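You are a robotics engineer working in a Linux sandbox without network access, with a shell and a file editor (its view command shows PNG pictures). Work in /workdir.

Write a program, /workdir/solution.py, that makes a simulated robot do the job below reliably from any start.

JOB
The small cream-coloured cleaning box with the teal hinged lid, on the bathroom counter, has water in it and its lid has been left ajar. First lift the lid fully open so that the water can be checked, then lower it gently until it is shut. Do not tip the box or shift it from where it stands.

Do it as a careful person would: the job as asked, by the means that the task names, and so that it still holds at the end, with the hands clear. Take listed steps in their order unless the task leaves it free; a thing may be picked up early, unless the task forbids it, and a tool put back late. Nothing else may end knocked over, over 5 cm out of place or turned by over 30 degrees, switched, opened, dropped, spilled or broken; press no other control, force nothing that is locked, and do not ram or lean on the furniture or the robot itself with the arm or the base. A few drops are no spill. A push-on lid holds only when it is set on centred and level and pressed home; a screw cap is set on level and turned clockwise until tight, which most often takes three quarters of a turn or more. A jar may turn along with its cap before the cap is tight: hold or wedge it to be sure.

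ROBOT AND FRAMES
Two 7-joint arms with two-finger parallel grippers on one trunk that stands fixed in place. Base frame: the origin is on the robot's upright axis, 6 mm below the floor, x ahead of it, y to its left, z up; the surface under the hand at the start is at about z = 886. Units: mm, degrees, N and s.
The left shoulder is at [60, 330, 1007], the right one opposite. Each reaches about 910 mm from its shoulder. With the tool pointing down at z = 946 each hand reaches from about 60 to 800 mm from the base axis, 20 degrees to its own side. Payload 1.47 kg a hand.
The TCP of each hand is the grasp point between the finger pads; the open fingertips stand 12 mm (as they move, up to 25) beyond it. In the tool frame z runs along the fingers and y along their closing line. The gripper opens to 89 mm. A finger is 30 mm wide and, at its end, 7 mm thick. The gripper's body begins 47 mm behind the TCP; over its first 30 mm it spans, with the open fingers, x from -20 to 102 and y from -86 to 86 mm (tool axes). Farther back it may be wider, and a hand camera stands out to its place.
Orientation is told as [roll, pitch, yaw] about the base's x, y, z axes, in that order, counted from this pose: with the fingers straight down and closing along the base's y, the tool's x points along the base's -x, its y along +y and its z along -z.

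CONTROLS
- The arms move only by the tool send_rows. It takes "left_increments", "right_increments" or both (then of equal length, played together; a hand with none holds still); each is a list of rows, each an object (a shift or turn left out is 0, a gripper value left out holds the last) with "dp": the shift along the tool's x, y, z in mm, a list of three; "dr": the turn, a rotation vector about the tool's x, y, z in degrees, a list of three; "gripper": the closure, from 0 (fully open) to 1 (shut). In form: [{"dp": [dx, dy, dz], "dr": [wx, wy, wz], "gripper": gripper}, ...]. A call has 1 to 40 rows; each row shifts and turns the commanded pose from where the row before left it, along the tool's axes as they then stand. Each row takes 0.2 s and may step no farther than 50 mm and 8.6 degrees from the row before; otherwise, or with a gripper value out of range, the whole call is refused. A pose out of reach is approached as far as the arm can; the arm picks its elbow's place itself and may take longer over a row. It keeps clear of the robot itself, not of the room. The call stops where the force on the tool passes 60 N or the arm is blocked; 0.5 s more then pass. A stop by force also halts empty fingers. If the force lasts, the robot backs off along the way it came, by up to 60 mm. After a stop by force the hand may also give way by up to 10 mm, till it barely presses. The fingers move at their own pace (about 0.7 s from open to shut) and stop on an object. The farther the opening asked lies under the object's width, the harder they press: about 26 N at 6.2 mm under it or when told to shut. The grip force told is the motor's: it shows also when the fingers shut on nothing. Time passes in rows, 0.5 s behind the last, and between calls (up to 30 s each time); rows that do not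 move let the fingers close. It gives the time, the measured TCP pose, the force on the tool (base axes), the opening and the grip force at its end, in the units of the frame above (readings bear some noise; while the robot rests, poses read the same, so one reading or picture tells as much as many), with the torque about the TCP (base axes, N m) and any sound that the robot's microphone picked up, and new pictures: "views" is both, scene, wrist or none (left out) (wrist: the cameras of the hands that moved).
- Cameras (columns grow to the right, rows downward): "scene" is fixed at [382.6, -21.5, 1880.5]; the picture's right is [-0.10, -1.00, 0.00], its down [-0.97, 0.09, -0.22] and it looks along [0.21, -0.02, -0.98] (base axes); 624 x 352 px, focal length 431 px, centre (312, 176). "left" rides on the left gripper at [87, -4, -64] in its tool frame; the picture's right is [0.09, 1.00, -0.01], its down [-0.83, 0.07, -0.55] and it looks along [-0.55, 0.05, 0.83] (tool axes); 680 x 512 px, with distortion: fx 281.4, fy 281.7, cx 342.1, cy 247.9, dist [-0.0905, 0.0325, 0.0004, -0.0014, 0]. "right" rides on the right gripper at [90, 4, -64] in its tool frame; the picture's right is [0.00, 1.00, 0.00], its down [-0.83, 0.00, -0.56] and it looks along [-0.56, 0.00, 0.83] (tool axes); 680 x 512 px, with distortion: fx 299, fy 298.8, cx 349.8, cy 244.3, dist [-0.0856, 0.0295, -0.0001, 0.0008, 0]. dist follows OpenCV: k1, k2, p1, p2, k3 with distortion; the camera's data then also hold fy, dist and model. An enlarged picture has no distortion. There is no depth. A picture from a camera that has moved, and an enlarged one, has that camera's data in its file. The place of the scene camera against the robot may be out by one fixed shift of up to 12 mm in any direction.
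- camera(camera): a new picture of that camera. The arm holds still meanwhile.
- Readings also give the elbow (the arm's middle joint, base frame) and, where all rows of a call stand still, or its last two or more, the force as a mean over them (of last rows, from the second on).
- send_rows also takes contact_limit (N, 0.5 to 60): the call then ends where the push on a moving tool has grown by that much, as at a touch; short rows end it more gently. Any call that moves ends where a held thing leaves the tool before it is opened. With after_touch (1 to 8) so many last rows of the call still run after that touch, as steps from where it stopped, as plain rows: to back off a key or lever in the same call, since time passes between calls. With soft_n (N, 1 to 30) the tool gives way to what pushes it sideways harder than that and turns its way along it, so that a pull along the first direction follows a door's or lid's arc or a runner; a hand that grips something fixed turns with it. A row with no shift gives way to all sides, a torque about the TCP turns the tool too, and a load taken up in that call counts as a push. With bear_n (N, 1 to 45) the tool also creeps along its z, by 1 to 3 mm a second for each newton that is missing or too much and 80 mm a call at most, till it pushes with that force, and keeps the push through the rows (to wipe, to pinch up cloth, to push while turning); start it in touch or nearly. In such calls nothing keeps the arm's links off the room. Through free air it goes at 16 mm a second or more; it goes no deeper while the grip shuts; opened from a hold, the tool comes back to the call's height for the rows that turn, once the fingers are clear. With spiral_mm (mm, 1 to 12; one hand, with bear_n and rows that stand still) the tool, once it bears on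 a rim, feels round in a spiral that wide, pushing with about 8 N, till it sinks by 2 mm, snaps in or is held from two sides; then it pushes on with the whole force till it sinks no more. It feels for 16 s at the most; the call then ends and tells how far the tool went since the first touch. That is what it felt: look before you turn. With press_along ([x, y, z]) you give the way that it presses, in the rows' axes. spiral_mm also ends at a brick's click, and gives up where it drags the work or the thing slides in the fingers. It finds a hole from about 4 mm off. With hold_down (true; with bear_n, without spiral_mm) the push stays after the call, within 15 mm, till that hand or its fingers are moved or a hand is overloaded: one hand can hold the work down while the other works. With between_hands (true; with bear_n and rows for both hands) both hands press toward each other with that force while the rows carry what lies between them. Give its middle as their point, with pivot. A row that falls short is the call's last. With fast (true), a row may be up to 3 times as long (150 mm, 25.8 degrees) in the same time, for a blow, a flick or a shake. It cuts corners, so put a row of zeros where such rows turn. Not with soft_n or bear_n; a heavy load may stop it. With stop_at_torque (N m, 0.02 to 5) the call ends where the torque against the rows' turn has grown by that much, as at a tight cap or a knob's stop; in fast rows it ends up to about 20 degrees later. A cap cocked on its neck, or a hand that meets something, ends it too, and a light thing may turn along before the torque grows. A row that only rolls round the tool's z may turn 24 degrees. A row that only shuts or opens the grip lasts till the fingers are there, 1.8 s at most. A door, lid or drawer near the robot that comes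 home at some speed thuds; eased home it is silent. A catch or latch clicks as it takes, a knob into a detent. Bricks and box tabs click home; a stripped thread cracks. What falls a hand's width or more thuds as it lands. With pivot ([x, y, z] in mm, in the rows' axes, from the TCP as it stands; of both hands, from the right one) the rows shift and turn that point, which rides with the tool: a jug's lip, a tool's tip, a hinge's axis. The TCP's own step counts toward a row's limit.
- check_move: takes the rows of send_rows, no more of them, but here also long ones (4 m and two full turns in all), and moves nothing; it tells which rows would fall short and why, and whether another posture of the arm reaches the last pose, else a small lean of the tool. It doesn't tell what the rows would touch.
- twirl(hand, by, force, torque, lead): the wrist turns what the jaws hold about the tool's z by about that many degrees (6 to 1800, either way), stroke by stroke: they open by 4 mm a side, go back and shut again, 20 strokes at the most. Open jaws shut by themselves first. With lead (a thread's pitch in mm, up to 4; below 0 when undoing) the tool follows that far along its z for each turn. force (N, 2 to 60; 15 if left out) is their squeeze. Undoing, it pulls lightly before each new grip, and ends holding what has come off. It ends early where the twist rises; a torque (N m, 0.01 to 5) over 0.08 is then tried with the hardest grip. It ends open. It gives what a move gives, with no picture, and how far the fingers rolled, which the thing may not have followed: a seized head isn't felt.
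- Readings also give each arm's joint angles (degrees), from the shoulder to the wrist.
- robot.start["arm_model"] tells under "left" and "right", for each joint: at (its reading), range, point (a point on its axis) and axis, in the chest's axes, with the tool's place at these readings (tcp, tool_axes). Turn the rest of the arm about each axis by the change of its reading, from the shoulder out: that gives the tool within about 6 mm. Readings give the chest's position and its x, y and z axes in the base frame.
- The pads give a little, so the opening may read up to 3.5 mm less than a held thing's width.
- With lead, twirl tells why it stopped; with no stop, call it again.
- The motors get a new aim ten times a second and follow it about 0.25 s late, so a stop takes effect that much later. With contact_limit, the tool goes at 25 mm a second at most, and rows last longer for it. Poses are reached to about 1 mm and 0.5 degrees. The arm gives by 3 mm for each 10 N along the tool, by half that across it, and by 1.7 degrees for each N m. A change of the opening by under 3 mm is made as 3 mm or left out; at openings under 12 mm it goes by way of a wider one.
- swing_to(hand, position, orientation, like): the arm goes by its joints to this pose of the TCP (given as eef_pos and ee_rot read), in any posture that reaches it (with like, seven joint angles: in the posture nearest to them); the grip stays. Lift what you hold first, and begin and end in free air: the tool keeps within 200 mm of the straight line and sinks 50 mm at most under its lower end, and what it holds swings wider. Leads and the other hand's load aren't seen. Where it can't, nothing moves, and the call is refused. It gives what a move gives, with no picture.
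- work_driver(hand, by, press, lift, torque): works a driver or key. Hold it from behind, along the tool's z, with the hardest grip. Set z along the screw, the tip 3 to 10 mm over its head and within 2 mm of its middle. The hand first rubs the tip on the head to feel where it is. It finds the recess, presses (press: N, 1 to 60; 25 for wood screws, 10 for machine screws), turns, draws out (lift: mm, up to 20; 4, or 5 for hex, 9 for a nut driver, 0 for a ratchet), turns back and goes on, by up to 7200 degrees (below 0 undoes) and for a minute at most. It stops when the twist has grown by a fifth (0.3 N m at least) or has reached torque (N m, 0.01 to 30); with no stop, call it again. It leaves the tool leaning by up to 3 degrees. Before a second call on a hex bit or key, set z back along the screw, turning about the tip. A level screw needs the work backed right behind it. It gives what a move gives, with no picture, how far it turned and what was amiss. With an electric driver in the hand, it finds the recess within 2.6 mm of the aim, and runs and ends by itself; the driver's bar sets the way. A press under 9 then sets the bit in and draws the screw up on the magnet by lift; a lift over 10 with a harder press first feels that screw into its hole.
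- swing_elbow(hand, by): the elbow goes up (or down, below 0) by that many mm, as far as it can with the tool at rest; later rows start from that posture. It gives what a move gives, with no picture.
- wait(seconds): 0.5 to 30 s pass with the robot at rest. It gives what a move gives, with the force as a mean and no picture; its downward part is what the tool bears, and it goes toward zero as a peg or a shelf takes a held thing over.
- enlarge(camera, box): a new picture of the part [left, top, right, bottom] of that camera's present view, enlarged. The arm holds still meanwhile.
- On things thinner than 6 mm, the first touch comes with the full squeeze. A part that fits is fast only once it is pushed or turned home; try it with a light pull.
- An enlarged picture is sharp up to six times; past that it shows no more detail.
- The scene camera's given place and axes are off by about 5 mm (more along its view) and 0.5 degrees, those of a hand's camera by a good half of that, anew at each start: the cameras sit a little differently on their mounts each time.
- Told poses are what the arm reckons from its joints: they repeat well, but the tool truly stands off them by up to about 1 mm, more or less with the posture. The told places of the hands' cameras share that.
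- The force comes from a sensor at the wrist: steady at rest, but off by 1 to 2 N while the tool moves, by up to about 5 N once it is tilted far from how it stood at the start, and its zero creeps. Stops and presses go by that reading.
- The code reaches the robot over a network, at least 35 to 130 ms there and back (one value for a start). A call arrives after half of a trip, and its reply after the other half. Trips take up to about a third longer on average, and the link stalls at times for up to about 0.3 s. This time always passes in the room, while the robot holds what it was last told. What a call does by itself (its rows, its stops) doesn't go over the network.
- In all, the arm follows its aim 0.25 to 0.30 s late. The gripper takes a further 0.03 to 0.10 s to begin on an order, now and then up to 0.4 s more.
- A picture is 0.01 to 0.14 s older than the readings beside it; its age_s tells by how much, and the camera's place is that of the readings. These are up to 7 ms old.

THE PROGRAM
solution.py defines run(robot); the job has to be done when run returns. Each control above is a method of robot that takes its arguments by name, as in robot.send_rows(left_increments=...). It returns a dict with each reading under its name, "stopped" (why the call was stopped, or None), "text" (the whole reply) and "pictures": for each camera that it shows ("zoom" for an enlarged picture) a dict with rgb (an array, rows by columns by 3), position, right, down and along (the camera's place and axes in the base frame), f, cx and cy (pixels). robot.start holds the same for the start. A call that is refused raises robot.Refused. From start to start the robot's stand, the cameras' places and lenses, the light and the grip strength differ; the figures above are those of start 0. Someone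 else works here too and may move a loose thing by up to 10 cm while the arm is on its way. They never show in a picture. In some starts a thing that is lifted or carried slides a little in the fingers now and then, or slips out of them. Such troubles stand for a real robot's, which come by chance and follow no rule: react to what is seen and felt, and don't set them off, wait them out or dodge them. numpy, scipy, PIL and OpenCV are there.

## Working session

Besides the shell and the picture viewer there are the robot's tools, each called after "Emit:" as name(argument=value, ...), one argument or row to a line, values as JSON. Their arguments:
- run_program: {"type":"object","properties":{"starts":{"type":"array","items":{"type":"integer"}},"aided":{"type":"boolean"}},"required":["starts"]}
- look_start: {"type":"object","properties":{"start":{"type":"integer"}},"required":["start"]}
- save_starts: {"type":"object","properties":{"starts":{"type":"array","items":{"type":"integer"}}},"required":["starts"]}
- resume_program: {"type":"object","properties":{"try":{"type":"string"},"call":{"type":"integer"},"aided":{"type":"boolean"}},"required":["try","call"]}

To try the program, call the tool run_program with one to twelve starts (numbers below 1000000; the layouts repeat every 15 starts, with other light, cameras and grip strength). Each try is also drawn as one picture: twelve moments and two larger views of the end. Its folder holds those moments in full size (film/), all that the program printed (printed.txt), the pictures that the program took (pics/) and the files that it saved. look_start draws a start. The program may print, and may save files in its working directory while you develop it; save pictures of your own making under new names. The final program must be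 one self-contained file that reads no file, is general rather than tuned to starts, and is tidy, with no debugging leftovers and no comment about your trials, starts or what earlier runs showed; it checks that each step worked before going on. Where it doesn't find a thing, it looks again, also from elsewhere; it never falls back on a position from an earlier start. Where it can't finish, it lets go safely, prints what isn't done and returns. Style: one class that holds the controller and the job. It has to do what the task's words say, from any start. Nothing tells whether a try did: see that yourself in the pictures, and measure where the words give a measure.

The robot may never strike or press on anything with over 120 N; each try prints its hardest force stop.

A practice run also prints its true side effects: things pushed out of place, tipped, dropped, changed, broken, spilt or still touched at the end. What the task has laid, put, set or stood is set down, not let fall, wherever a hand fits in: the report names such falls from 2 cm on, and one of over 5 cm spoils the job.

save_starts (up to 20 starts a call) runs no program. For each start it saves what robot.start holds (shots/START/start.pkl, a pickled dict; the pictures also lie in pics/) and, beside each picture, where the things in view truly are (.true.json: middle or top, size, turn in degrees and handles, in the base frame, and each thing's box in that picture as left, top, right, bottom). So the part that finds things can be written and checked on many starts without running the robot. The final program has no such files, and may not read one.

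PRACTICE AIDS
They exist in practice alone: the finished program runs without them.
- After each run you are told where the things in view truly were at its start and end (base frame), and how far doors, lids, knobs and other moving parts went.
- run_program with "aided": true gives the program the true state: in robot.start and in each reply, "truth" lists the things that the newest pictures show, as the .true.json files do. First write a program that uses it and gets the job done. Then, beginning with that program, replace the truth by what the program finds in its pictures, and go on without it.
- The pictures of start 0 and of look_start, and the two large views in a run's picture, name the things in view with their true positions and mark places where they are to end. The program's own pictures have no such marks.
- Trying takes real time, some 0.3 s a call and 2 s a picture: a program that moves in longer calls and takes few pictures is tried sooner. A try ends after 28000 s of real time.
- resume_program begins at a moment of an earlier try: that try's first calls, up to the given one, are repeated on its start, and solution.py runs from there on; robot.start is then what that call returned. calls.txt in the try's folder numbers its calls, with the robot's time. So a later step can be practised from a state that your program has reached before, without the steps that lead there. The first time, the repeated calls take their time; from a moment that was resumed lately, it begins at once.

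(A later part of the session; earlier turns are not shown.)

Emit:
run_program(
  starts=[100,101,102,103,104,105,106,107],
)

```text
start 100: the program ran to its end; ended at 118 s after 65 calls; force stops 0; side effects: none; picture: runs/021_start100/film.png
truly, at the start (base frame, mm): ultrasonic cleaner lid middle [669.0, 79.0, 1011.0], turned to 25.0 degrees (shut 0.0, open 98.0); tablet middle [499.0, -197.0, 881.0], turned -113.0 degrees; tablet middle [513.0, -177.0, 881.0], turned -5.0 degrees; pill dish middle [512.0, -189.0, 880.0], turned -5.0 degrees; silver bangle middle [531.0, -92.0, 879.0], turned 10.0 degrees; tablet middle [522.0, -198.0, 881.0], turned 103.0 degrees; ultrasonic cleaner start button middle [582.0, 17.0, 922.0], slid to -0.0 (shut 0.0, open 3.0); facial steamer switch middle [616.0, -200.0, 920.0], slid to 0.0 (shut 0.0, open 12.0); spectacles middle [489.0, 84.0, 896.0], turned -61.0 degrees; rinsing cup middle [520.0, -336.0, 913.0], turned 22.0 degrees; facial steamer middle [669.0, -182.0, 961.0], turned -86.0 degrees
truly, at the end (base frame, mm): ultrasonic cleaner lid middle [664.0, 79.0, 984.0], turned to -0.0 degrees (shut 0.0, open 98.0); rinsing cup middle [520.0, -336.0, 913.0], turned 22.0 degrees; toothbrush middle [490.0, 413.0, 883.0], turned -83.0 degrees; toothbrush middle [523.0, 379.0, 883.0], turned -84.0 degrees; dental retainer middle [501.0, 221.0, 880.0], turned 36.0 degrees; ultraviolet steriliser start button middle [579.0, 288.0, 907.0], slid to -0.0 (shut 0.0, open 3.0); tablet middle [499.0, -197.0, 881.0], turned -113.0 degrees; toothbrush head middle [640.0, 588.0, 1082.0], turned -86.0 degrees; pill dish middle [512.0, -189.0, 880.0], turned -5.0 degrees; tablet middle [522.0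, -198.0, 881.0], turned 103.0 degrees
truly, parts that move: ultrasonic cleaner lid turns from 0 (shut) to 98 (open) degrees: 25 at the start, -0 to 98 on the way, -0 at the end; ultrasonic cleaner start button slides from 0 (shut) to 3 (open) mm: -0 at the start, -0 to -0 on the way, -0 at the end; facial steamer switch slides from 0 (shut) to 12 (open) mm: 0 at the start, 0 to 0 on the way, 0 at the end; ultraviolet steriliser start button slides from 0 (shut) to 3 (open) mm: -0 at the start, -0 to -0 on the way, -0 at the end; steriliser lid turns from 0 (shut) to 100 (open) degrees: -0 at the start, -0 to -0 on the way, -0 at the end; heat guard spray pump slides from 0 (shut) to 6 (open) mm: -0 at the start, -0 to -0 on the way, -0 at the end; face wash bottle flip lid turns from 0 (shut) to 150 (open) degrees: -0 at the start, -0 to -0 on the way, -0 at the end
Done: the lid was opened fully and is now shut.

start 101: the program ran to its end; ended at 124 s after 66 calls; force stops 0; side effects: none; picture: runs/021_start101/film.png
truly, at the start (base frame, mm): ultrasonic cleaner lid middle [642.0, 129.0, 1015.0], turned to 25.0 degrees (shut 0.0, open 98.0); dental retainer middle [463.0, 249.0, 884.0], turned -51.0 degrees; spectacles middle [455.0, 92.0, 900.0], turned -51.0 degrees; silver bangle middle [506.0, -59.0, 883.0], turned 2.0 degrees; tablet middle [502.0, -167.0, 885.0], turned -136.0 degrees; tablet middle [522.0, -153.0, 885.0], turned -28.0 degrees; pill dish middle [516.0, -164.0, 885.0], turned -28.0 degrees; ultraviolet steriliser start button middle [543.0, 333.0, 911.0], slid to -0.0 (shut 0.0, open 3.0); tablet middle [522.0, -176.0, 885.0], turned 80.0 degrees
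truly, at the end (base frame, mm): ultrasonic cleaner lid middle [638.0, 128.0, 988.0], turned to -0.0 degrees (shut 0.0, open 98.0); toothbrush middle [392.0, 431.0, 888.0], turned -94.0 degrees; dental retainer middle [463.0, 249.0, 884.0], turned -51.0 degrees; ultraviolet steriliser start button middle [543.0, 333.0, 911.0], slid to -0.0 (shut 0.0, open 3.0); rinsing cup middle [546.0, -278.0, 919.0], turned -38.0 degrees; toothbrush middle [483.0, 422.0, 888.0], turned -81.0 degrees; steriliser lid middle [597.0, 425.0, 929.0], turned to -0.0 degrees (shut 0.0, open 100.0); toothbrush head middle [590.0, 636.0, 1087.0], turned -83.0 degrees; tablet middle [502.0, -167.0, 885.0], turned -136.0 degrees
truly, parts that move: ultrasonic cleaner lid turns from 0 (shut) to 98 (open) degrees: 25 at the start, -0 to 98 on the way, -0 at the end; ultraviolet steriliser start button slides from 0 (shut) to 3 (open) mm: -0 at the start, -0 to -0 on the way, -0 at the end; ultrasonic cleaner start button slides from 0 (shut) to 3 (open) mm: -0 at the start, -0 to -0 on the way, -0 at the end; steriliser lid turns from 0 (shut) to 100 (open) degrees: -0 at the start, -0 to -0 on the way, -0 at the end; heat guard spray pump slides from 0 (shut) to 6 (open) mm: -0 at the start, -0 to -0 on the way, -0 at the end; face wash bottle flip lid turns from 0 (shut) to 150 (open) degrees: -0 at the start, -0 to -0 on the way, -0 at the end; facial steamer switch slides from 0 (shut) to 12 (open) mm: 0 at the start, 0 to 0 on the way, 0 at the end
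Done: the lid was opened fully and is now shut.

start 102: the program ran to its end; ended at 119 s after 65 calls; force stops 0; side effects: none; picture: runs/021_start102/film.png
truly, at the start (base frame, mm): ultrasonic cleaner lid middle [663.0, 80.0, 1021.0], turned to 25.0 degrees (shut 0.0, open 98.0); spectacles middle [500.0, 76.0, 906.0], turned -73.0 degrees; tablet middle [497.0, -161.0, 891.0], turned 41.0 degrees; dental retainer middle [469.0, 232.0, 890.0], turned -4.0 degrees; pill dish middle [505.0, -171.0, 891.0], turned 41.0 degrees; tablet middle [503.0, -187.0, 891.0], turned -67.0 degrees; tablet middle [520.0, -170.0, 891.0], turned 149.0 degrees; ultrasonic cleaner start button middle [575.0, 19.0, 932.0], slid to -0.0 (shut 0.0, open 3.0); silver bangle middle [540.0, -84.0, 889.0], turned 4.0 degrees; facial steamer switch middle [608.0, -198.0, 930.0], slid to 0.0 (shut 0.0, open 12.0); ultraviolet steriliser start button middle [574.0, 290.0, 917.0], slid to -0.0 (shut 0.0, open 3.0); rinsing cup middle [577.0, -301.0, 922.0], turned 5.0 degrees; toothbrush middle [457.0, 386.0, 893.0], turned -83.0 degrees; ultrasonic cleaner middle [633.0, 78.0, 938.0], turned -86.0 degrees; facial steamer middle [660.0, -181.0, 971.0], turned -86.0 degrees; ultrasonic cleaner plug middle [777.0, -53.0, 1040.0], turned -86.0 degrees
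truly, at the end (base frame, mm): ultrasonic cleaner lid middle [658.0, 80.0, 994.0], turned to -0.0 degrees (shut 0.0, open 98.0); toothbrush middle [457.0, 386.0, 893.0], turned -83.0 degrees; dental retainer middle [469.0, 232.0, 890.0], turned -4.0 degrees; toothbrush middle [519.0, 381.0, 893.0], turned -84.0 degrees; ultraviolet steriliser start button middle [574.0, 290.0, 917.0], slid to -0.0 (shut 0.0, open 3.0); rinsing cup middle [577.0, -301.0, 922.0], turned 5.0 degrees; tablet middle [503.0, -187.0, 891.0], turned -67.0 degrees; tablet middle [497.0, -161.0, 891.0], turned 41.0 degrees; toothbrush head middle [637.0, 589.0, 1092.0], turned -86.0 degrees; pill dish middle [505.0, -171.0, 891.0], turned 41.0 degrees; tooth mug middle [496.0, 570.0, 933.0], turned 4.0 degrees; tablet middle [520.0, -170.0, 891.0], turned 149.0 degrees
truly, parts that move: ultrasonic cleaner lid turns from 0 (shut) to 98 (open) degrees: 25 at the start, -0 to 98 on the way, -0 at the end; ultrasonic cleaner start button slides from 0 (shut) to 3 (open) mm: -0 at the start, -0 to -0 on the way, -0 at the end; facial steamer switch slides from 0 (shut) to 12 (open) mm: 0 at the start, 0 to 0 on the way, 0 at the end; ultraviolet steriliser start button slides from 0 (shut) to 3 (open) mm: -0 at the start, -0 to -0 on the way, -0 at the end; heat guard spray pump slides from 0 (shut) to 6 (open) mm: -0 at the start, -0 to -0 on the way, -0 at the end; face wash bottle flip lid turns from 0 (shut) to 150 (open) degrees: -0 at the start, -0 to -0 on the way, -0 at the end; steriliser lid turns from 0 (shut) to 100 (open) degrees: -0 at the start, -0 to -0 on the way, -0 at the end
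Done: the lid was opened fully and is now shut.

start 103: the program ran to its end; ended at 123 s after 67 calls; force stops 0; side effects: none; picture: runs/021_start103/film.png
truly, at the start (base frame, mm): ultrasonic cleaner lid middle [659.0, 132.0, 1013.0], turned to 25.0 degrees (shut 0.0, open 98.0); spectacles middle [478.0, 57.0, 898.0], turned -109.0 degrees; ultrasonic cleaner start button middle [574.0, 67.0, 924.0], slid to -0.0 (shut 0.0, open 3.0); silver bangle middle [543.0, -37.0, 881.0], turned 6.0 degrees; tablet middle [524.0, -147.0, 883.0], turned 16.0 degrees; tablet middle [519.0, -171.0, 883.0], turned -92.0 degrees; pill dish middle [527.0, -158.0, 882.0], turned 16.0 degrees; tablet middle [540.0, -162.0, 883.0], turned 124.0 degrees; rinsing cup middle [515.0, -254.0, 918.0], turned 22.0 degrees; facial steamer switch middle [615.0, -149.0, 922.0], slid to 0.0 (shut 0.0, open 12.0)
truly, at the end (base frame, mm): ultrasonic cleaner lid middle [654.0, 131.0, 986.0], turned to -0.0 degrees (shut 0.0, open 98.0); rinsing cup middle [515.0, -254.0, 918.0], turned 22.0 degrees; toothbrush middle [461.0, 402.0, 885.0], turned -90.0 degrees; dental retainer middle [493.0, 274.0, 882.0], turned -9.0 degrees; ultraviolet steriliser start button middle [561.0, 337.0, 909.0], slid to -0.0 (shut 0.0, open 3.0); toothbrush middle [502.0, 426.0, 885.0], turned -82.0 degrees
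truly, parts that move: ultrasonic cleaner lid turns from 0 (shut) to 98 (open) degrees: 25 at the start, -0 to 98 on the way, -0 at the end; ultrasonic cleaner start button slides from 0 (shut) to 3 (open) mm: -0 at the start, -0 to -0 on the way, -0 at the end; facial steamer switch slides from 0 (shut) to 12 (open) mm: 0 at the start, 0 to 0 on the way, 0 at the end; ultraviolet steriliser start button slides from 0 (shut) to 3 (open) mm: -0 at the start, -0 to -0 on the way, -0 at the end; steriliser lid turns from 0 (shut) to 100 (open) degrees: -0 at the start, -0 to -0 on the way, -0 at the end; heat guard spray pump slides from 0 (shut) to 6 (open) mm: -0 at the start, -0 to -0 on the way, -0 at the end; face wash bottle flip lid turns from 0 (shut) to 150 (open) degrees: -0 at the start, -0 to -0 on the way, -0 at the end
Done: the lid was opened fully and is now shut.

start 104: the program ran to its end; ended at 121 s after 65 calls; force stops 0; side effects: none; picture: runs/021_start104/film.png
truly, at the start (base frame, mm): ultrasonic cleaner lid middle [649.0, 126.0, 1007.0], turned to 25.0 degrees (shut 0.0, open 98.0); silver bangle middle [535.0, -43.0, 875.0], turned 7.0 degrees; facial steamer switch middle [608.0, -155.0, 916.0], slid to 0.0 (shut 0.0, open 12.0); spectacles middle [482.0, 81.0, 892.0], turned -86.0 degrees; tablet middle [532.0, -207.0, 877.0], turned -127.0 degrees; ultrasonic cleaner start button middle [565.0, 61.0, 918.0], slid to -0.0 (shut 0.0, open 3.0); tablet middle [550.0, -190.0, 877.0], turned -19.0 degrees; pill dish middle [546.0, -202.0, 877.0], turned -19.0 degrees; tablet middle [555.0, -213.0, 877.0], turned 89.0 degrees; toothbrush middle [429.0, 357.0, 880.0], turned -40.0 degrees; rinsing cup middle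 [597.0, -272.0, 908.0], turned -32.0 degrees; facial steamer middle [660.0, -134.0, 957.0], turned -83.0 degrees; dental retainer middle [484.0, 225.0, 876.0], turned 64.0 degrees; ultrasonic cleaner plug middle [770.0, -1.0, 1026.0], turned -83.0 degrees; ultraviolet steriliser start button middle [550.0, 331.0, 903.0], slid to -0.0 (shut 0.0, open 3.0)
truly, at the end (base frame, mm): ultrasonic cleaner lid middle [644.0, 126.0, 980.0], turned to -0.0 degrees (shut 0.0, open 98.0); toothbrush middle [429.0, 357.0, 880.0], turned -40.0 degrees; ultraviolet steriliser start button middle [550.0, 331.0, 903.0], slid to -0.0 (shut 0.0, open 3.0); toothbrush middle [491.0, 420.0, 880.0], turned -81.0 degrees; dental retainer middle [484.0, 225.0, 876.0], turned 64.0 degrees; toothbrush head middle [599.0, 634.0, 1078.0], turned -83.0 degrees
truly, parts that move: ultrasonic cleaner lid turns from 0 (shut) to 98 (open) degrees: 25 at the start, -0 to 98 on the way, -0 at the end; facial steamer switch slides from 0 (shut) to 12 (open) mm: 0 at the start, 0 to 0 on the way, 0 at the end; ultrasonic cleaner start button slides from 0 (shut) to 3 (open) mm: -0 at the start, -0 to -0 on the way, -0 at the end; ultraviolet steriliser start button slides from 0 (shut) to 3 (open) mm: -0 at the start, -0 to -0 on the way, -0 at the end; heat guard spray pump slides from 0 (shut) to 6 (open) mm: -0 at the start, -0 to -0 on the way, -0 at the end; face wash bottle flip lid turns from 0 (shut) to 150 (open) degrees: -0 at the start, -0 to -0 on the way, -0 at the end
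Done: the lid was opened fully and is now shut.

start 105: the program ran to its end; ended at 126 s after 67 calls; force stops 0; side effects: none; picture: runs/021_start105/film.png
truly, at the start (base frame, mm): ultrasonic cleaner lid middle [632.0, -42.0, 1021.0], turned to 25.0 degrees (shut 0.0, open 98.0); dental retainer middle [472.0, 100.0, 890.0], turned -13.0 degrees; toothbrush middle [487.0, 233.0, 894.0], turned -95.0 degrees; ultraviolet steriliser start button middle [567.0, 176.0, 918.0], slid to -0.0 (shut 0.0, open 3.0); spectacles middle [452.0, -42.0, 906.0], turned -79.0 degrees; toothbrush middle [522.0, 273.0, 894.0], turned -90.0 degrees; steriliser lid middle [636.0, 258.0, 935.0], turned to -0.0 degrees (shut 0.0, open 100.0); ultrasonic cleaner start button middle [539.0, -93.0, 933.0], slid to -0.0 (shut 0.0, open 3.0); ultraviolet steriliser plug middle [745.0, 123.0, 1041.0], turned -92.0 degrees; ultraviolet steriliser middle [617.0, 259.0, 908.0], turned -92.0 degrees; ultrasonic cleaner middle [602.0, -41.0, 938.0], turned -92.0 degrees
truly, at the end (base frame, mm): ultrasonic cleaner lid middle [627.0, -42.0, 995.0], turned to -0.0 degrees (shut 0.0, open 98.0); tablet middle [409.0, -310.0, 892.0], turned -151.0 degrees; tablet middle [429.0, -325.0, 892.0], turned 65.0 degrees; pill dish middle [425.0, -311.0, 891.0], turned -43.0 degrees; tablet middle [434.0, -301.0, 892.0], turned -43.0 degrees; rinsing cup middle [474.0, -462.0, 923.0], turned 57.0 degrees; facial steamer switch middle [548.0, -313.0, 930.0], slid to 0.0 (shut 0.0, open 12.0); toothbrush head middle [663.0, 467.0, 1093.0], turned -92.0 degrees; tooth mug middle [520.0, 463.0, 931.0], turned -2.0 degrees; toothbrush middle [487.0, 233.0, 894.0],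 turned -95.0 degrees; silver bangle middle [469.0, -202.0, 890.0], turned -6.0 degrees; toothbrush middle [522.0, 273.0, 894.0], turned -90.0 degrees; electric toothbrush button middle [649.0, 468.0, 1013.0], slid to -0.0 (shut 0.0, open 3.0); facial steamer middle [602.0, -301.0, 971.0], turned -92.0 degrees; ultraviolet steriliser start button middle [567.0, 176.0, 918.0], slid to -0.0 (shut 0.0, open 3.0)
truly, parts that move: ultrasonic cleaner lid turns from 0 (shut) to 98 (open) degrees: 25 at the start, -0 to 98 on the way, -0 at the end; ultraviolet steriliser start button slides from 0 (shut) to 3 (open) mm: -0 at the start, -0 to -0 on the way, -0 at the end; steriliser lid turns from 0 (shut) to 100 (open) degrees: -0 at the start, -0 to -0 on the way, -0 at the end; ultrasonic cleaner start button slides from 0 (shut) to 3 (open) mm: -0 at the start, -0 to -0 on the way, -0 at the end; electric toothbrush button slides from 0 (shut) to 3 (open) mm: -0 at the start, -0 to -0 on the way, -0 at the end; facial steamer switch slides from 0 (shut) to 12 (open) mm: 0 at the start, 0 to 0 on the way, 0 at the end; face wash bottle flip lid turns from 0 (shut) to 150 (open) degrees: -0 at the start, -0 to -0 on the way, -0 at the end; hand lotion pump bottle pump slides from 0 (shut) to 12 (open) mm: -0 at the start, -0 to -0 on the way, -0 at the end
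Done: the lid was opened fully and is now shut.

start 106: the program ran to its end; ended at 123 s after 66 calls; force stops 0; side effects: none; picture: runs/021_start106/film.png
truly, at the start (base frame, mm): ultrasonic cleaner lid middle [659.0, 5.0, 1010.0], turned to 25.0 degrees (shut 0.0, open 98.0); dental retainer middle [474.0, 136.0, 879.0], turned -43.0 degrees; spectacles middle [487.0, -8.0, 895.0], turned -81.0 degrees; ultraviolet steriliser start button middle [593.0, 223.0, 906.0], slid to -0.0 (shut 0.0, open 3.0); toothbrush middle [475.0, 327.0, 882.0], turned -62.0 degrees; ultrasonic cleaner start button middle [565.0, -46.0, 921.0], slid to -0.0 (shut 0.0, open 3.0); toothbrush middle [548.0, 319.0, 882.0], turned -90.0 degrees; ultrasonic cleaner middle [629.0, 6.0, 926.0], turned -92.0 degrees; ultraviolet steriliser plug middle [771.0, 170.0, 1029.0], turned -92.0 degrees
truly, at the end (base frame, mm): ultrasonic cleaner lid middle [654.0, 5.0, 983.0], turned to -0.0 degrees (shut 0.0, open 98.0); rinsing cup middle [509.0, -394.0, 914.0], turned -3.0 degrees; toothbrush middle [475.0, 327.0, 882.0], turned -62.0 degrees; tablet middle [486.0, -297.0, 880.0], turned -67.0 degrees; tablet middle [480.0, -270.0, 880.0], turned 41.0 degrees; pill dish middle [489.0, -280.0, 880.0], turned 41.0 degrees; tablet middle [504.0, -278.0, 880.0], turned 149.0 degrees; facial steamer switch middle [575.0, -266.0, 918.0], slid to 0.0 (shut 0.0, open 12.0); silver bangle middle [465.0, -165.0, 878.0], turned -40.0 degrees; toothbrush middle [548.0, 319.0, 882.0], turned -90.0 degrees
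truly, parts that move: ultrasonic cleaner lid turns from 0 (shut) to 98 (open) degrees: 25 at the start, -0 to 98 on the way, -0 at the end; ultraviolet steriliser start button slides from 0 (shut) to 3 (open) mm: -0 at the start, -0 to -0 on the way, -0 at the end; ultrasonic cleaner start button slides from 0 (shut) to 3 (open) mm: -0 at the start, -0 to -0 on the way, -0 at the end; facial steamer switch slides from 0 (shut) to 12 (open) mm: 0 at the start, 0 to 0 on the way, 0 at the end; face wash bottle flip lid turns from 0 (shut) to 150 (open) degrees: -0 at the start, -0 to -0 on the way, -0 at the end; steriliser lid turns from 0 (shut) to 100 (open) degrees: -0 at the start, -0 to -0 on the way, -0 at the end; heat guard spray pump slides from 0 (shut) to 6 (open) mm: -0 at the start, -0 to -0 on the way, -0 at the end
Done: the lid was opened fully and is now shut.

start 107: the program ran to its end; ended at 114 s after 62 calls; force stops 0; side effects: none; picture: runs/021_start107/film.png
truly, at the start (base frame, mm): ultrasonic cleaner lid middle [638.0, 61.0, 1020.0], turned to 25.0 degrees (shut 0.0, open 98.0); silver bangle middle [481.0, -88.0, 888.0], turned 10.0 degrees; ultrasonic cleaner start button middle [548.0, 4.0, 931.0], slid to -0.0 (shut 0.0, open 3.0); tablet middle [449.0, -189.0, 890.0], turned 15.0 degrees; spectacles middle [457.0, 70.0, 905.0], turned -106.0 degrees; dental retainer middle [465.0, 201.0, 889.0], turned 10.0 degrees; pill dish middle [452.0, -201.0, 890.0], turned 15.0 degrees; tablet middle [444.0, -214.0, 890.0], turned -93.0 degrees; tablet middle [466.0, -206.0, 890.0], turned 123.0 degrees; facial steamer switch middle [570.0, -214.0, 929.0], slid to 0.0 (shut 0.0, open 12.0); rinsing cup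 middle [472.0, -304.0, 924.0], turned -31.0 degrees; ultraviolet steriliser start button middle [559.0, 274.0, 916.0], slid to -0.0 (shut 0.0, open 3.0); toothbrush middle [412.0, 363.0, 892.0], turned -105.0 degrees; ultrasonic cleaner plug middle [746.0, -77.0, 1039.0], turned -89.0 degrees; facial steamer middle [624.0, -199.0, 970.0], turned -89.0 degrees; toothbrush middle [488.0, 371.0, 892.0], turned -100.0 degrees
truly, at the end (base frame, mm): ultrasonic cleaner lid middle [633.0, 61.0, 993.0], turned to -0.0 degrees (shut 0.0, open 98.0); rinsing cup middle [472.0, -304.0, 924.0], turned -31.0 degrees; toothbrush middle [412.0, 363.0, 892.0], turned -105.0 degrees; tablet middle [444.0, -214.0, 890.0], turned -93.0 degrees; toothbrush middle [488.0, 371.0, 892.0], turned -100.0 degrees; pill dish middle [452.0, -201.0, 890.0], turned 15.0 degrees; tablet middle [449.0, -189.0, 890.0], turned 15.0 degrees; tablet middle [466.0, -206.0, 890.0], turned 123.0 degrees; dental retainer middle [465.0, 201.0, 889.0], turned 10.0 degrees; ultraviolet steriliser start button middle [559.0, 274.0, 916.0], slid to -0.0 (shut 0.0, open 3.0); facial steamer switch middle [570.0, -214.0, 929.0], slid to 0.0 (shut 0.0, open 12.0); toothbrush head middle [637.0, 571.0, 1092.0], turned -89.0 degrees; tooth mug middle [494.0, 558.0, 929.0], turned 1.0 degrees; steriliser lid middle [622.0, 361.0, 934.0], turned to -0.0 degrees (shut 0.0, open 100.0)
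truly, parts that move: ultrasonic cleaner lid turns from 0 (shut) to 98 (open) degrees: 25 at the start, -0 to 98 on the way, -0 at the end; ultrasonic cleaner start button slides from 0 (shut) to 3 (open) mm: -0 at the start, -0 to -0 on the way, -0 at the end; facial steamer switch slides from 0 (shut) to 12 (open) mm: 0 at the start, 0 to 0 on the way, 0 at the end; ultraviolet steriliser start button slides from 0 (shut) to 3 (open) mm: -0 at the start, -0 to -0 on the way, -0 at the end; steriliser lid turns from 0 (shut) to 100 (open) degrees: -0 at the start, -0 to -0 on the way, -0 at the end; face wash bottle flip lid turns from 0 (shut) to 150 (open) degrees: -0 at the start, -0 to -0 on the way, -0 at the end; hand lotion pump bottle pump slides from 0 (shut) to 12 (open) mm: -0 at the start, -0 to -0 on the way, -0 at the end; heat guard spray pump slides from 0 (shut) to 6 (open) mm: -0 at the start, -0 to -0 on the way, -0 at the end
Done: the lid was opened fully and is now shut.
```

```bash
cd /workdir && ls runs/021_start100; sed -n 1,70p runs/021_start100/calls.txt | cut -c1-170; grep -il "thud\|heard\|click" runs/021_start*/*.txt
```

```text
calls.txt
film
film.png
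pics
printed.txt
solution.py
1 3.0 s send_rows
2 5.7 s send_rows
3 6.5 s send_rows
4 6.6 s camera
5 8.6 s send_rows
6 9.4 s send_rows
7 9.4 s camera
8 9.7 s check_move
9 12.1 s send_rows
10 12.9 s send_rows
11 13.0 s camera
12 14.4 s send_rows
13 17.6 s send_rows
14 24.4 s send_rows
15 26.0 s send_rows
16 26.8 s send_rows
17 28.4 s send_rows
18 32.2 s send_rows
19 33.8 s send_rows
20 35.4 s send_rows
21 36.9 s send_rows
22 38.5 s send_rows
23 40.1 s send_rows
24 41.7 s send_rows
25 43.3 s send_rows
26 44.9 s send_rows
27 46.5 s send_rows
28 48.1 s send_rows
29 49.7 s send_rows
30 51.2 s send_rows
31 52.8 s send_rows
32 54.4 s send_rows
33 56.0 s send_rows
34 57.6 s send_rows
35 59.2 s send_rows
36 60.8 s send_rows
37 62.4 s send_rows
38 64.0 s send_rows
39 65.5 s send_rows
40 67.7 s send_rows
41 69.8 s send_rows
42 71.2 s send_rows
43 71.2 s camera
44 73.2 s send_rows
45 74.0 s send_rows
46 74.1 s camera
47 77.0 s wait
48 77.0 s check_move
49 80.0 s send_rows
50 80.7 s send_rows
51 80.8 s camera
52 82.3 s send_rows
53 85.7 s send_rows
54 94.3 s send_rows
55 97.8 s send_rows
56 100.8 s send_rows
57 106.2 s send_rows
58 108.1 s send_rows
59 110.1 s send_rows
60 111.5 s send_rows
61 111.6 s camera
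62 113.7 s send_rows
63 114.5 s send_rows
64 114.6 s camera
65 118.2 s send_rows
```

View /workdir/runs/021_start105/film.png

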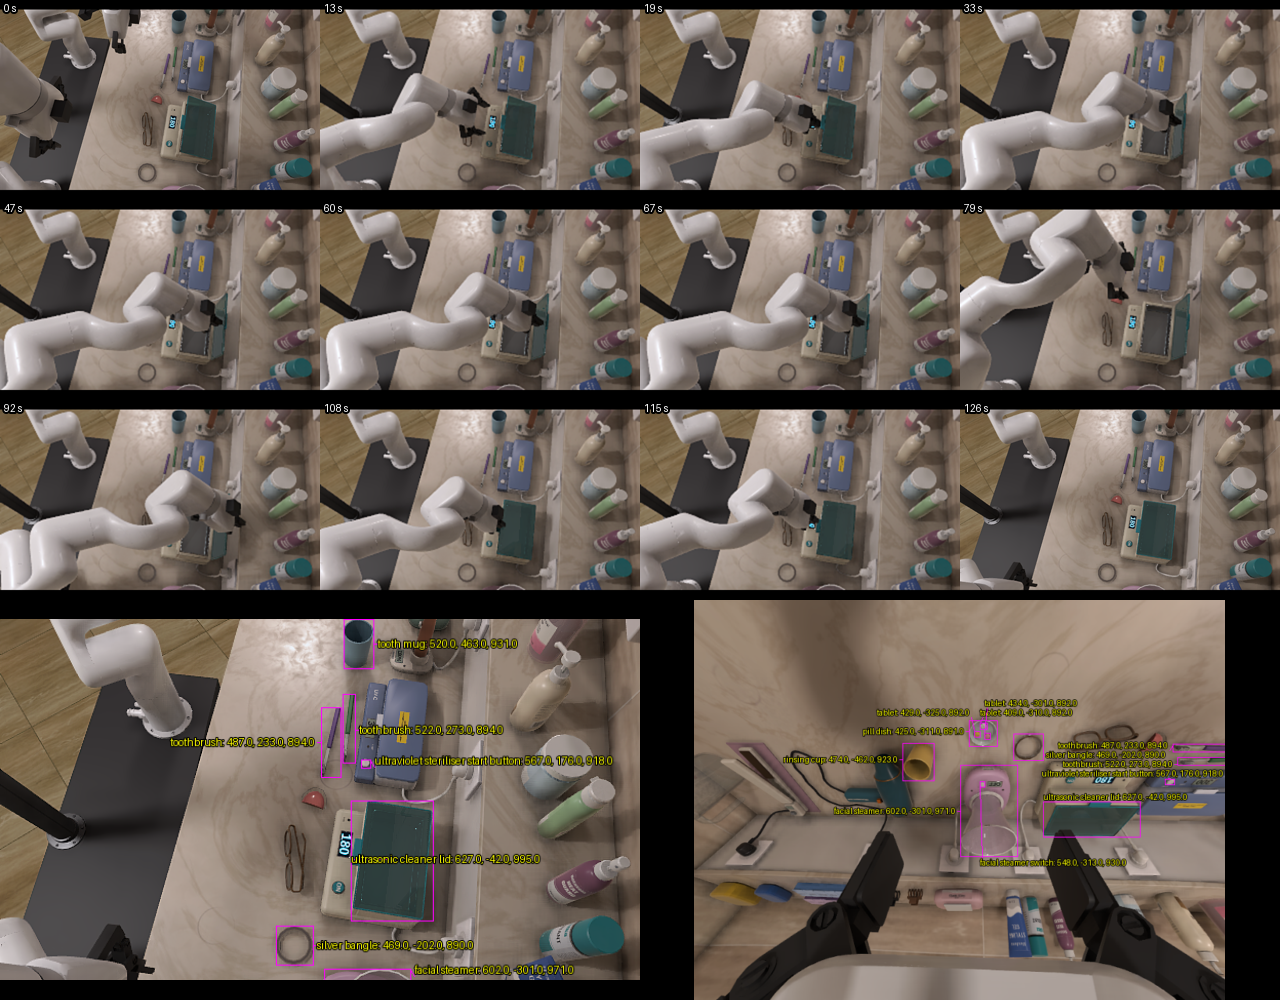

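Emit:
run_program(
  starts=[108,109,110,111,112,113,114],
)

```text
start 108: the program ran to its end; ended at 128 s after 70 calls; force stops 0; side effects: none; picture: runs/022_start108/film.png
truly, at the start (base frame, mm): ultrasonic cleaner lid middle [707.0, -10.0, 1024.0], turned to 25.0 degrees (shut 0.0, open 98.0); hand cream tube middle [533.0, 162.0, 971.0], turned 179.0 degrees; spectacles middle [518.0, -30.0, 909.0], turned -54.0 degrees; tablet middle [549.0, -288.0, 894.0], turned -139.0 degrees; dental retainer middle [536.0, 79.0, 893.0], turned -34.0 degrees; silver bangle middle [577.0, -168.0, 892.0], turned 1.0 degrees; tablet middle [570.0, -275.0, 894.0], turned -31.0 degrees; pill dish middle [564.0, -286.0, 894.0], turned -31.0 degrees
truly, at the end (base frame, mm): ultrasonic cleaner lid middle [702.0, -11.0, 997.0], turned to -0.0 degrees (shut 0.0, open 98.0); hand cream tube middle [533.0, 162.0, 971.0], turned 179.0 degrees; toothbrush middle [523.0, 312.0, 896.0], turned -105.0 degrees; tablet middle [549.0, -288.0, 894.0], turned -139.0 degrees; tooth mug middle [565.0, 487.0, 938.0], turned 1.0 degrees; rinsing cup middle [594.0, -390.0, 924.0], turned 4.0 degrees; pill dish middle [564.0, -286.0, 894.0], turned -31.0 degrees; tablet middle [570.0, -298.0, 894.0], turned 77.0 degrees; tablet middle [570.0, -275.0, 894.0], turned -31.0 degrees; toothbrush middle [578.0, 297.0, 896.0], turned -87.0 degrees
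truly, parts that move: ultrasonic cleaner lid turns from 0 (shut) to 98 (open) degrees: 25 at the start, -0 to 98 on the way, -0 at the end; ultrasonic cleaner start button slides from 0 (shut) to 3 (open) mm: -0 at the start, -0 to -0 on the way, -0 at the end; face wash bottle flip lid turns from 0 (shut) to 150 (open) degrees: -0 at the start, -0 to -0 on the way, -0 at the end; facial steamer switch slides from 0 (shut) to 12 (open) mm: 0 at the start, 0 to 0 on the way, 0 at the end; ultraviolet steriliser start button slides from 0 (shut) to 3 (open) mm: -0 at the start, -0 to -0 on the way, -0 at the end; heat guard spray pump slides from 0 (shut) to 6 (open) mm: -0 at the start, -0 to -0 on the way, -0 at the end
Done: the lid was opened fully and is now shut.

start 109: the program ran to its end; ended at 120 s after 66 calls; force stops 0; side effects: none; picture: runs/022_start109/film.png
truly, at the start (base frame, mm): ultrasonic cleaner lid middle [657.0, 44.0, 1007.0], turned to 25.0 degrees (shut 0.0, open 98.0); tablet middle [446.0, -232.0, 878.0], turned -111.0 degrees; tablet middle [460.0, -209.0, 878.0], turned -3.0 degrees; pill dish middle [459.0, -222.0, 877.0], turned -3.0 degrees
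truly, at the end (base frame, mm): ultrasonic cleaner lid middle [653.0, 44.0, 980.0], turned to -0.0 degrees (shut 0.0, open 98.0); rinsing cup middle [486.0, -359.0, 908.0], turned -47.0 degrees; tablet middle [446.0, -232.0, 878.0], turned -111.0 degrees; toothbrush middle [473.0, 349.0, 879.0], turned -77.0 degrees; pill dish middle [459.0, -222.0, 877.0], turned -3.0 degrees; tablet middle [471.0, -231.0, 878.0], turned 105.0 degrees; tablet middle [460.0, -209.0, 878.0], turned -3.0 degrees; facial steamer switch middle [576.0, -228.0, 916.0], slid to 0.0 (shut 0.0, open 12.0); dental retainer middle [487.0, 186.0, 876.0], turned -26.0 degrees; toothbrush middle [543.0, 358.0, 879.0], turned -90.0 degrees
truly, parts that move: ultrasonic cleaner lid turns from 0 (shut) to 98 (open) degrees: 25 at the start, -0 to 98 on the way, -0 at the end; facial steamer switch slides from 0 (shut) to 12 (open) mm: 0 at the start, 0 to 0 on the way, 0 at the end; ultrasonic cleaner start button slides from 0 (shut) to 3 (open) mm: -0 at the start, -0 to -0 on the way, -0 at the end; face wash bottle flip lid turns from 0 (shut) to 150 (open) degrees: -0 at the start, -0 to -0 on the way, -0 at the end; ultraviolet steriliser start button slides from 0 (shut) to 3 (open) mm: -0 at the start, -0 to -0 on the way, -0 at the end; steriliser lid turns from 0 (shut) to 100 (open) degrees: -0 at the start, -0 to -0 on the way, -0 at the end; heat guard spray pump slides from 0 (shut) to 6 (open) mm: -0 at the start, -0 to -0 on the way, -0 at the end
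Done: the lid was opened fully and is now shut.

start 110: the program ran to its end; ended at 125 s after 68 calls; force stops 0; side effects: none; picture: runs/022_start110/film.png
truly, at the start (base frame, mm): ultrasonic cleaner lid middle [646.0, -60.0, 1022.0], turned to 25.0 degrees (shut 0.0, open 98.0); dental retainer middle [463.0, 66.0, 891.0], turned -13.0 degrees; spectacles middle [483.0, -58.0, 907.0], turned -84.0 degrees; ultrasonic cleaner start button middle [550.0, -108.0, 933.0], slid to -0.0 (shut 0.0, open 3.0); toothbrush middle [498.0, 232.0, 894.0], turned -98.0 degrees; silver bangle middle [489.0, -198.0, 890.0], turned 0.0 degrees; ultraviolet steriliser start button middle [589.0, 160.0, 918.0], slid to -0.0 (shut 0.0, open 3.0)
truly, at the end (base frame, mm): ultrasonic cleaner lid middle [641.0, -60.0, 995.0], turned to -0.0 degrees (shut 0.0, open 98.0); tablet middle [439.0, -346.0, 893.0], turned -131.0 degrees; pill dish middle [455.0, -341.0, 892.0], turned -23.0 degrees; tablet middle [460.0, -329.0, 893.0], turned -23.0 degrees; tablet middle [463.0, -354.0, 893.0], turned 85.0 degrees; facial steamer switch middle [551.0, -328.0, 931.0], slid to 0.0 (shut 0.0, open 12.0); rinsing cup middle [491.0, -464.0, 922.0], turned -42.0 degrees; tooth mug middle [552.0, 449.0, 937.0], turned -4.0 degrees; toothbrush middle [498.0, 232.0, 894.0], turned -98.0 degrees; silver bangle middle [489.0, -198.0, 890.0], turned 0.0 degrees; toothbrush middle [547.0, 258.0, 894.0], turned -92.0 degrees; facial steamer middle [606.0, -318.0, 972.0], turned -94.0 degrees
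truly, parts that move: ultrasonic cleaner lid turns from 0 (shut) to 98 (open) degrees: 25 at the start, -0 to 98 on the way, -0 at the end; ultrasonic cleaner start button slides from 0 (shut) to 3 (open) mm: -0 at the start, -0 to -0 on the way, -0 at the end; ultraviolet steriliser start button slides from 0 (shut) to 3 (open) mm: -0 at the start, -0 to -0 on the way, -0 at the end; facial steamer switch slides from 0 (shut) to 12 (open) mm: 0 at the start, 0 to 0 on the way, 0 at the end; heat guard spray pump slides from 0 (shut) to 6 (open) mm: -0 at the start, -0 to -0 on the way, -0 at the end; face wash bottle flip lid turns from 0 (shut) to 150 (open) degrees: -0 at the start, -0 to -0 on the way, -0 at the end; steriliser lid turns from 0 (shut) to 100 (open) degrees: -0 at the start, -0 to -0 on the way, -0 at the end; make-up wipe pack lid turns from 0 (shut) to 140 (open) degrees: -0 at the start, -0 to -0 on the way, -0 at the end
Done: the lid was opened fully and is now shut.

start 111: the program ran to its end; ended at 123 s after 66 calls; force stops 0; side effects: none; picture: runs/022_start111/film.png
truly, at the start (base frame, mm): ultrasonic cleaner lid middle [703.0, 89.0, 1021.0], turned to 25.0 degrees (shut 0.0, open 98.0); spectacles middle [506.0, 35.0, 906.0], turned -65.0 degrees; dental retainer middle [499.0, 174.0, 890.0], turned 29.0 degrees; toothbrush middle [473.0, 381.0, 894.0], turned -67.0 degrees; silver bangle middle [568.0, -92.0, 890.0], turned 2.0 degrees; ultraviolet steriliser start button middle [609.0, 296.0, 918.0], slid to -0.0 (shut 0.0, open 3.0); ultrasonic cleaner start button middle [617.0, 26.0, 933.0], slid to -0.0 (shut 0.0, open 3.0); tablet middle [565.0, -173.0, 891.0], turned 25.0 degrees; tablet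 middle [564.0, -197.0, 891.0], turned -83.0 degrees; pill dish middle [570.0, -183.0, 891.0], turned 25.0 degrees; toothbrush middle [552.0, 386.0, 894.0], turned -83.0 degrees
truly, at the end (base frame, mm): ultrasonic cleaner lid middle [698.0, 88.0, 995.0], turned to -0.0 degrees (shut 0.0, open 98.0); rinsing cup middle [532.0, -305.0, 926.0], turned 21.0 degrees; toothbrush middle [473.0, 381.0, 894.0], turned -67.0 degrees; toothbrush middle [552.0, 386.0, 894.0], turned -83.0 degrees; dental retainer middle [499.0, 174.0, 890.0], turned 29.0 degrees
truly, parts that move: ultrasonic cleaner lid turns from 0 (shut) to 98 (open) degrees: 25 at the start, -0 to 98 on the way, -0 at the end; ultraviolet steriliser start button slides from 0 (shut) to 3 (open) mm: -0 at the start, -0 to -0 on the way, -0 at the end; ultrasonic cleaner start button slides from 0 (shut) to 3 (open) mm: -0 at the start, -0 to -0 on the way, -0 at the end; steriliser lid turns from 0 (shut) to 100 (open) degrees: -0 at the start, -0 to -0 on the way, -0 at the end; face wash bottle flip lid turns from 0 (shut) to 150 (open) degrees: -0 at the start, -0 to -0 on the way, -0 at the end; facial steamer switch slides from 0 (shut) to 12 (open) mm: 0 at the start, 0 to 0 on the way, 0 at the end; heat guard spray pump slides from 0 (shut) to 6 (open) mm: -0 at the start, -0 to -0 on the way, -0 at the end
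Done: the lid was opened fully and is now shut.

start 112: the program ran to its end; ended at 117 s after 64 calls; force stops 0; side effects: none; picture: runs/022_start112/film.png
truly, at the start (base frame, mm): ultrasonic cleaner lid middle [698.0, 135.0, 1008.0], turned to 25.0 degrees (shut 0.0, open 98.0); spectacles middle [485.0, 104.0, 894.0], turned -114.0 degrees; tablet middle [549.0, -159.0, 879.0], turned -123.0 degrees; face mist spray pump middle [499.0, 330.0, 1048.0], slid to -0.0 (shut 0.0, open 6.0); tablet middle [568.0, -139.0, 879.0], turned -15.0 degrees; pill dish middle [564.0, -153.0, 879.0], turned -15.0 degrees; silver bangle middle [581.0, -34.0, 877.0], turned 6.0 degrees; tablet middle [574.0, -164.0, 879.0], turned 93.0 degrees; ultrasonic cleaner start button middle [613.0, 70.0, 920.0], slid to -0.0 (shut 0.0, open 3.0); facial steamer switch middle [653.0, -146.0, 917.0], slid to 0.0 (shut 0.0, open 12.0); rinsing cup middle [578.0, -274.0, 911.0], turned 18.0 degrees
truly, at the end (base frame, mm): ultrasonic cleaner lid middle [693.0, 134.0, 982.0], turned to -0.0 degrees (shut 0.0, open 98.0); face mist spray pump middle [499.0, 330.0, 1048.0], slid to -0.0 (shut 0.0, open 6.0); face mist spray middle [499.0, 330.0, 948.0], turned 47.0 degrees; toothbrush middle [449.0, 389.0, 880.0], turned -94.0 degrees; dental retainer middle [494.0, 228.0, 877.0], turned 6.0 degrees; rinsing cup middle [578.0, -274.0, 911.0], turned 18.0 degrees
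truly, parts that move: ultrasonic cleaner lid turns from 0 (shut) to 98 (open) degrees: 25 at the start, -0 to 98 on the way, -0 at the end; face mist spray pump slides from 0 (shut) to 6 (open) mm: -0 at the start, -0 to -0 on the way, -0 at the end; ultrasonic cleaner start button slides from 0 (shut) to 3 (open) mm: -0 at the start, -0 to -0 on the way, -0 at the end; facial steamer switch slides from 0 (shut) to 12 (open) mm: 0 at the start, 0 to 0 on the way, 0 at the end; ultraviolet steriliser start button slides from 0 (shut) to 3 (open) mm: -0 at the start, -0 to -0 on the way, -0 at the end; steriliser lid turns from 0 (shut) to 100 (open) degrees: -0 at the start, -0 to -0 on the way, -0 at the end; face wash bottle flip lid turns from 0 (shut) to 150 (open) degrees: -0 at the start, -0 to -0 on the way, -0 at the end; make-up wipe pack lid turns from 0 (shut) to 140 (open) degrees: -0 at the start, -0 to -0 on the way, -0 at the end
Done: the lid was opened fully and is now shut.

start 113: the program ran to its end; ended at 129 s after 69 calls; force stops 0; side effects: none; picture: runs/022_start113/film.png
truly, at the start (base frame, mm): ultrasonic cleaner lid middle [666.0, 71.0, 1009.0], turned to 25.0 degrees (shut 0.0, open 98.0); toothbrush middle [444.0, 331.0, 882.0], turned -71.0 degrees; dental retainer middle [513.0, 190.0, 878.0], turned 7.0 degrees; spectacles middle [506.0, 34.0, 894.0], turned -95.0 degrees; ultraviolet steriliser start button middle [567.0, 277.0, 906.0], slid to -0.0 (shut 0.0, open 3.0); tablet middle [481.0, -218.0, 879.0], turned 53.0 degrees; ultrasonic cleaner start button middle [581.0, 6.0, 921.0], slid to -0.0 (shut 0.0, open 3.0); pill dish middle [491.0, -226.0, 879.0], turned 53.0 degrees; toothbrush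 middle [508.0, 365.0, 882.0], turned -81.0 degrees; tablet middle [504.0, -221.0, 879.0], turned 161.0 degrees; tablet middle [492.0, -240.0, 879.0], turned -55.0 degrees
truly, at the end (base frame, mm): ultrasonic cleaner lid middle [661.0, 71.0, 983.0], turned to -0.0 degrees (shut 0.0, open 98.0); toothbrush middle [444.0, 331.0, 882.0], turned -71.0 degrees; tablet middle [492.0, -240.0, 879.0], turned -55.0 degrees; tablet middle [481.0, -218.0, 879.0], turned 53.0 degrees; toothbrush middle [508.0, 365.0, 882.0], turned -81.0 degrees; pill dish middle [491.0, -226.0, 879.0], turned 53.0 degrees; tablet middle [504.0, -221.0, 879.0], turned 161.0 degrees; ultraviolet steriliser start button middle [567.0, 277.0, 906.0], slid to -0.0 (shut 0.0, open 3.0); rinsing cup middle [573.0, -281.0, 911.0], turned 45.0 degrees; tooth mug middle [476.0, 553.0, 919.0], turned 7.0 degrees
truly, parts that move: ultrasonic cleaner lid turns from 0 (shut) to 98 (open) degrees: 25 at the start, -0 to 98 on the way, -0 at the end; ultraviolet steriliser start button slides from 0 (shut) to 3 (open) mm: -0 at the start, -0 to -0 on the way, -0 at the end; ultrasonic cleaner start button slides from 0 (shut) to 3 (open) mm: -0 at the start, -0 to -0 on the way, -0 at the end; steriliser lid turns from 0 (shut) to 100 (open) degrees: -0 at the start, -0 to -0 on the way, -0 at the end; face wash bottle flip lid turns from 0 (shut) to 150 (open) degrees: -0 at the start, -0 to -0 on the way, -0 at the end; heat guard spray pump slides from 0 (shut) to 6 (open) mm: -0 at the start, -0 to -0 on the way, -0 at the end; facial steamer switch slides from 0 (shut) to 12 (open) mm: 0 at the start, 0 to 0 on the way, 0 at the end
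Done: the lid was opened fully and is now shut.

start 114: the program ran to its end; ended at 119 s after 64 calls; force stops 0; side effects: none; picture: runs/022_start114/film.png
truly, at the start (base frame, mm): ultrasonic cleaner lid middle [632.0, 44.0, 1013.0], turned to 25.0 degrees (shut 0.0, open 98.0); ultrasonic cleaner start button middle [541.0, -12.0, 924.0], slid to -0.0 (shut 0.0, open 3.0); spectacles middle [464.0, 18.0, 898.0], turned -74.0 degrees; silver bangle middle [466.0, -120.0, 881.0], turned -43.0 degrees; facial steamer switch middle [563.0, -231.0, 922.0], slid to 0.0 (shut 0.0, open 12.0); tablet middle [507.0, -263.0, 883.0], turned 17.0 degrees; ultrasonic cleaner plug middle [739.0, -94.0, 1032.0], turned -89.0 degrees; pill dish middle [511.0, -276.0, 883.0], turned 17.0 degrees; tablet middle [502.0, -289.0, 883.0], turned -91.0 degrees; ultrasonic cleaner middle [602.0, 44.0, 930.0], turned -89.0 degrees; facial steamer middle [616.0, -216.0, 963.0], turned -89.0 degrees; tablet middle [525.0, -280.0, 883.0], turned 125.0 degrees; face wash bottle middle [789.0, 46.0, 1178.0], turned -119.0 degrees; styling gel tube middle [810.0, -142.0, 1175.0], turned -127.0 degrees; rinsing cup middle [503.0, -378.0, 915.0], turned -6.0 degrees; ultrasonic cleaner cord middle [705.0, -90.0, 920.0]
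truly, at the end (base frame, mm): ultrasonic cleaner lid middle [627.0, 44.0, 986.0], turned to -0.0 degrees (shut 0.0, open 98.0); toothbrush middle [426.0, 300.0, 886.0], turned -120.0 degrees; rinsing cup middle [503.0, -378.0, 915.0], turned -6.0 degrees; tablet middle [502.0, -289.0, 883.0], turned -91.0 degrees; toothbrush middle [504.0, 353.0, 886.0], turned -87.0 degrees; toothbrush head middle [633.0, 554.0, 1085.0], turned -89.0 degrees; tablet middle [507.0, -263.0, 883.0], turned 17.0 degrees; pill dish middle [511.0, -276.0, 883.0], turned 17.0 degrees; ultraviolet steriliser start button middle [554.0, 258.0, 909.0], slid to -0.0 (shut 0.0, open 3.0); facial steamer switch middle [563.0, -231.0, 922.0], slid to 0.0 (shut 0.0, open 12.0); tablet middle [525.0, -280.0, 883.0], turned 125.0 degrees; tooth mug middle [491.0, 542.0, 928.0], turned 1.0 degrees; dental retainer middle [472.0, 181.0, 882.0], turned -8.0 degrees; steriliser lid middle [618.0, 344.0, 927.0], turned to -0.0 degrees (shut 0.0, open 100.0)
truly, parts that move: ultrasonic cleaner lid turns from 0 (shut) to 98 (open) degrees: 25 at the start, -0 to 98 on the way, -0 at the end; ultrasonic cleaner start button slides from 0 (shut) to 3 (open) mm: -0 at the start, -0 to -0 on the way, -0 at the end; facial steamer switch slides from 0 (shut) to 12 (open) mm: 0 at the start, 0 to 0 on the way, 0 at the end; ultraviolet steriliser start button slides from 0 (shut) to 3 (open) mm: -0 at the start, -0 to -0 on the way, -0 at the end; hand lotion pump bottle pump slides from 0 (shut) to 12 (open) mm: -0 at the start, -0 to -0 on the way, -0 at the end; face wash bottle flip lid turns from 0 (shut) to 150 (open) degrees: -0 at the start, -0 to -0 on the way, -0 at the end; heat guard spray pump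 slides from 0 (shut) to 6 (open) mm: -0 at the start, -0 to -0 on the way, -0 at the end; steriliser lid turns from 0 (shut) to 100 (open) degrees: -0 at the start, -0 to -0 on the way, -0 at the end
Done: the lid was opened fully and is now shut.
```

```bash
cd /workdir && cmp core.py solution.py && cmp core.py runs/022_start114/solution.py && cp core.py final.py && cat core.py dev.py > solution.py && python -m py_compile solution.py && echo ok
```

```text
ok
```

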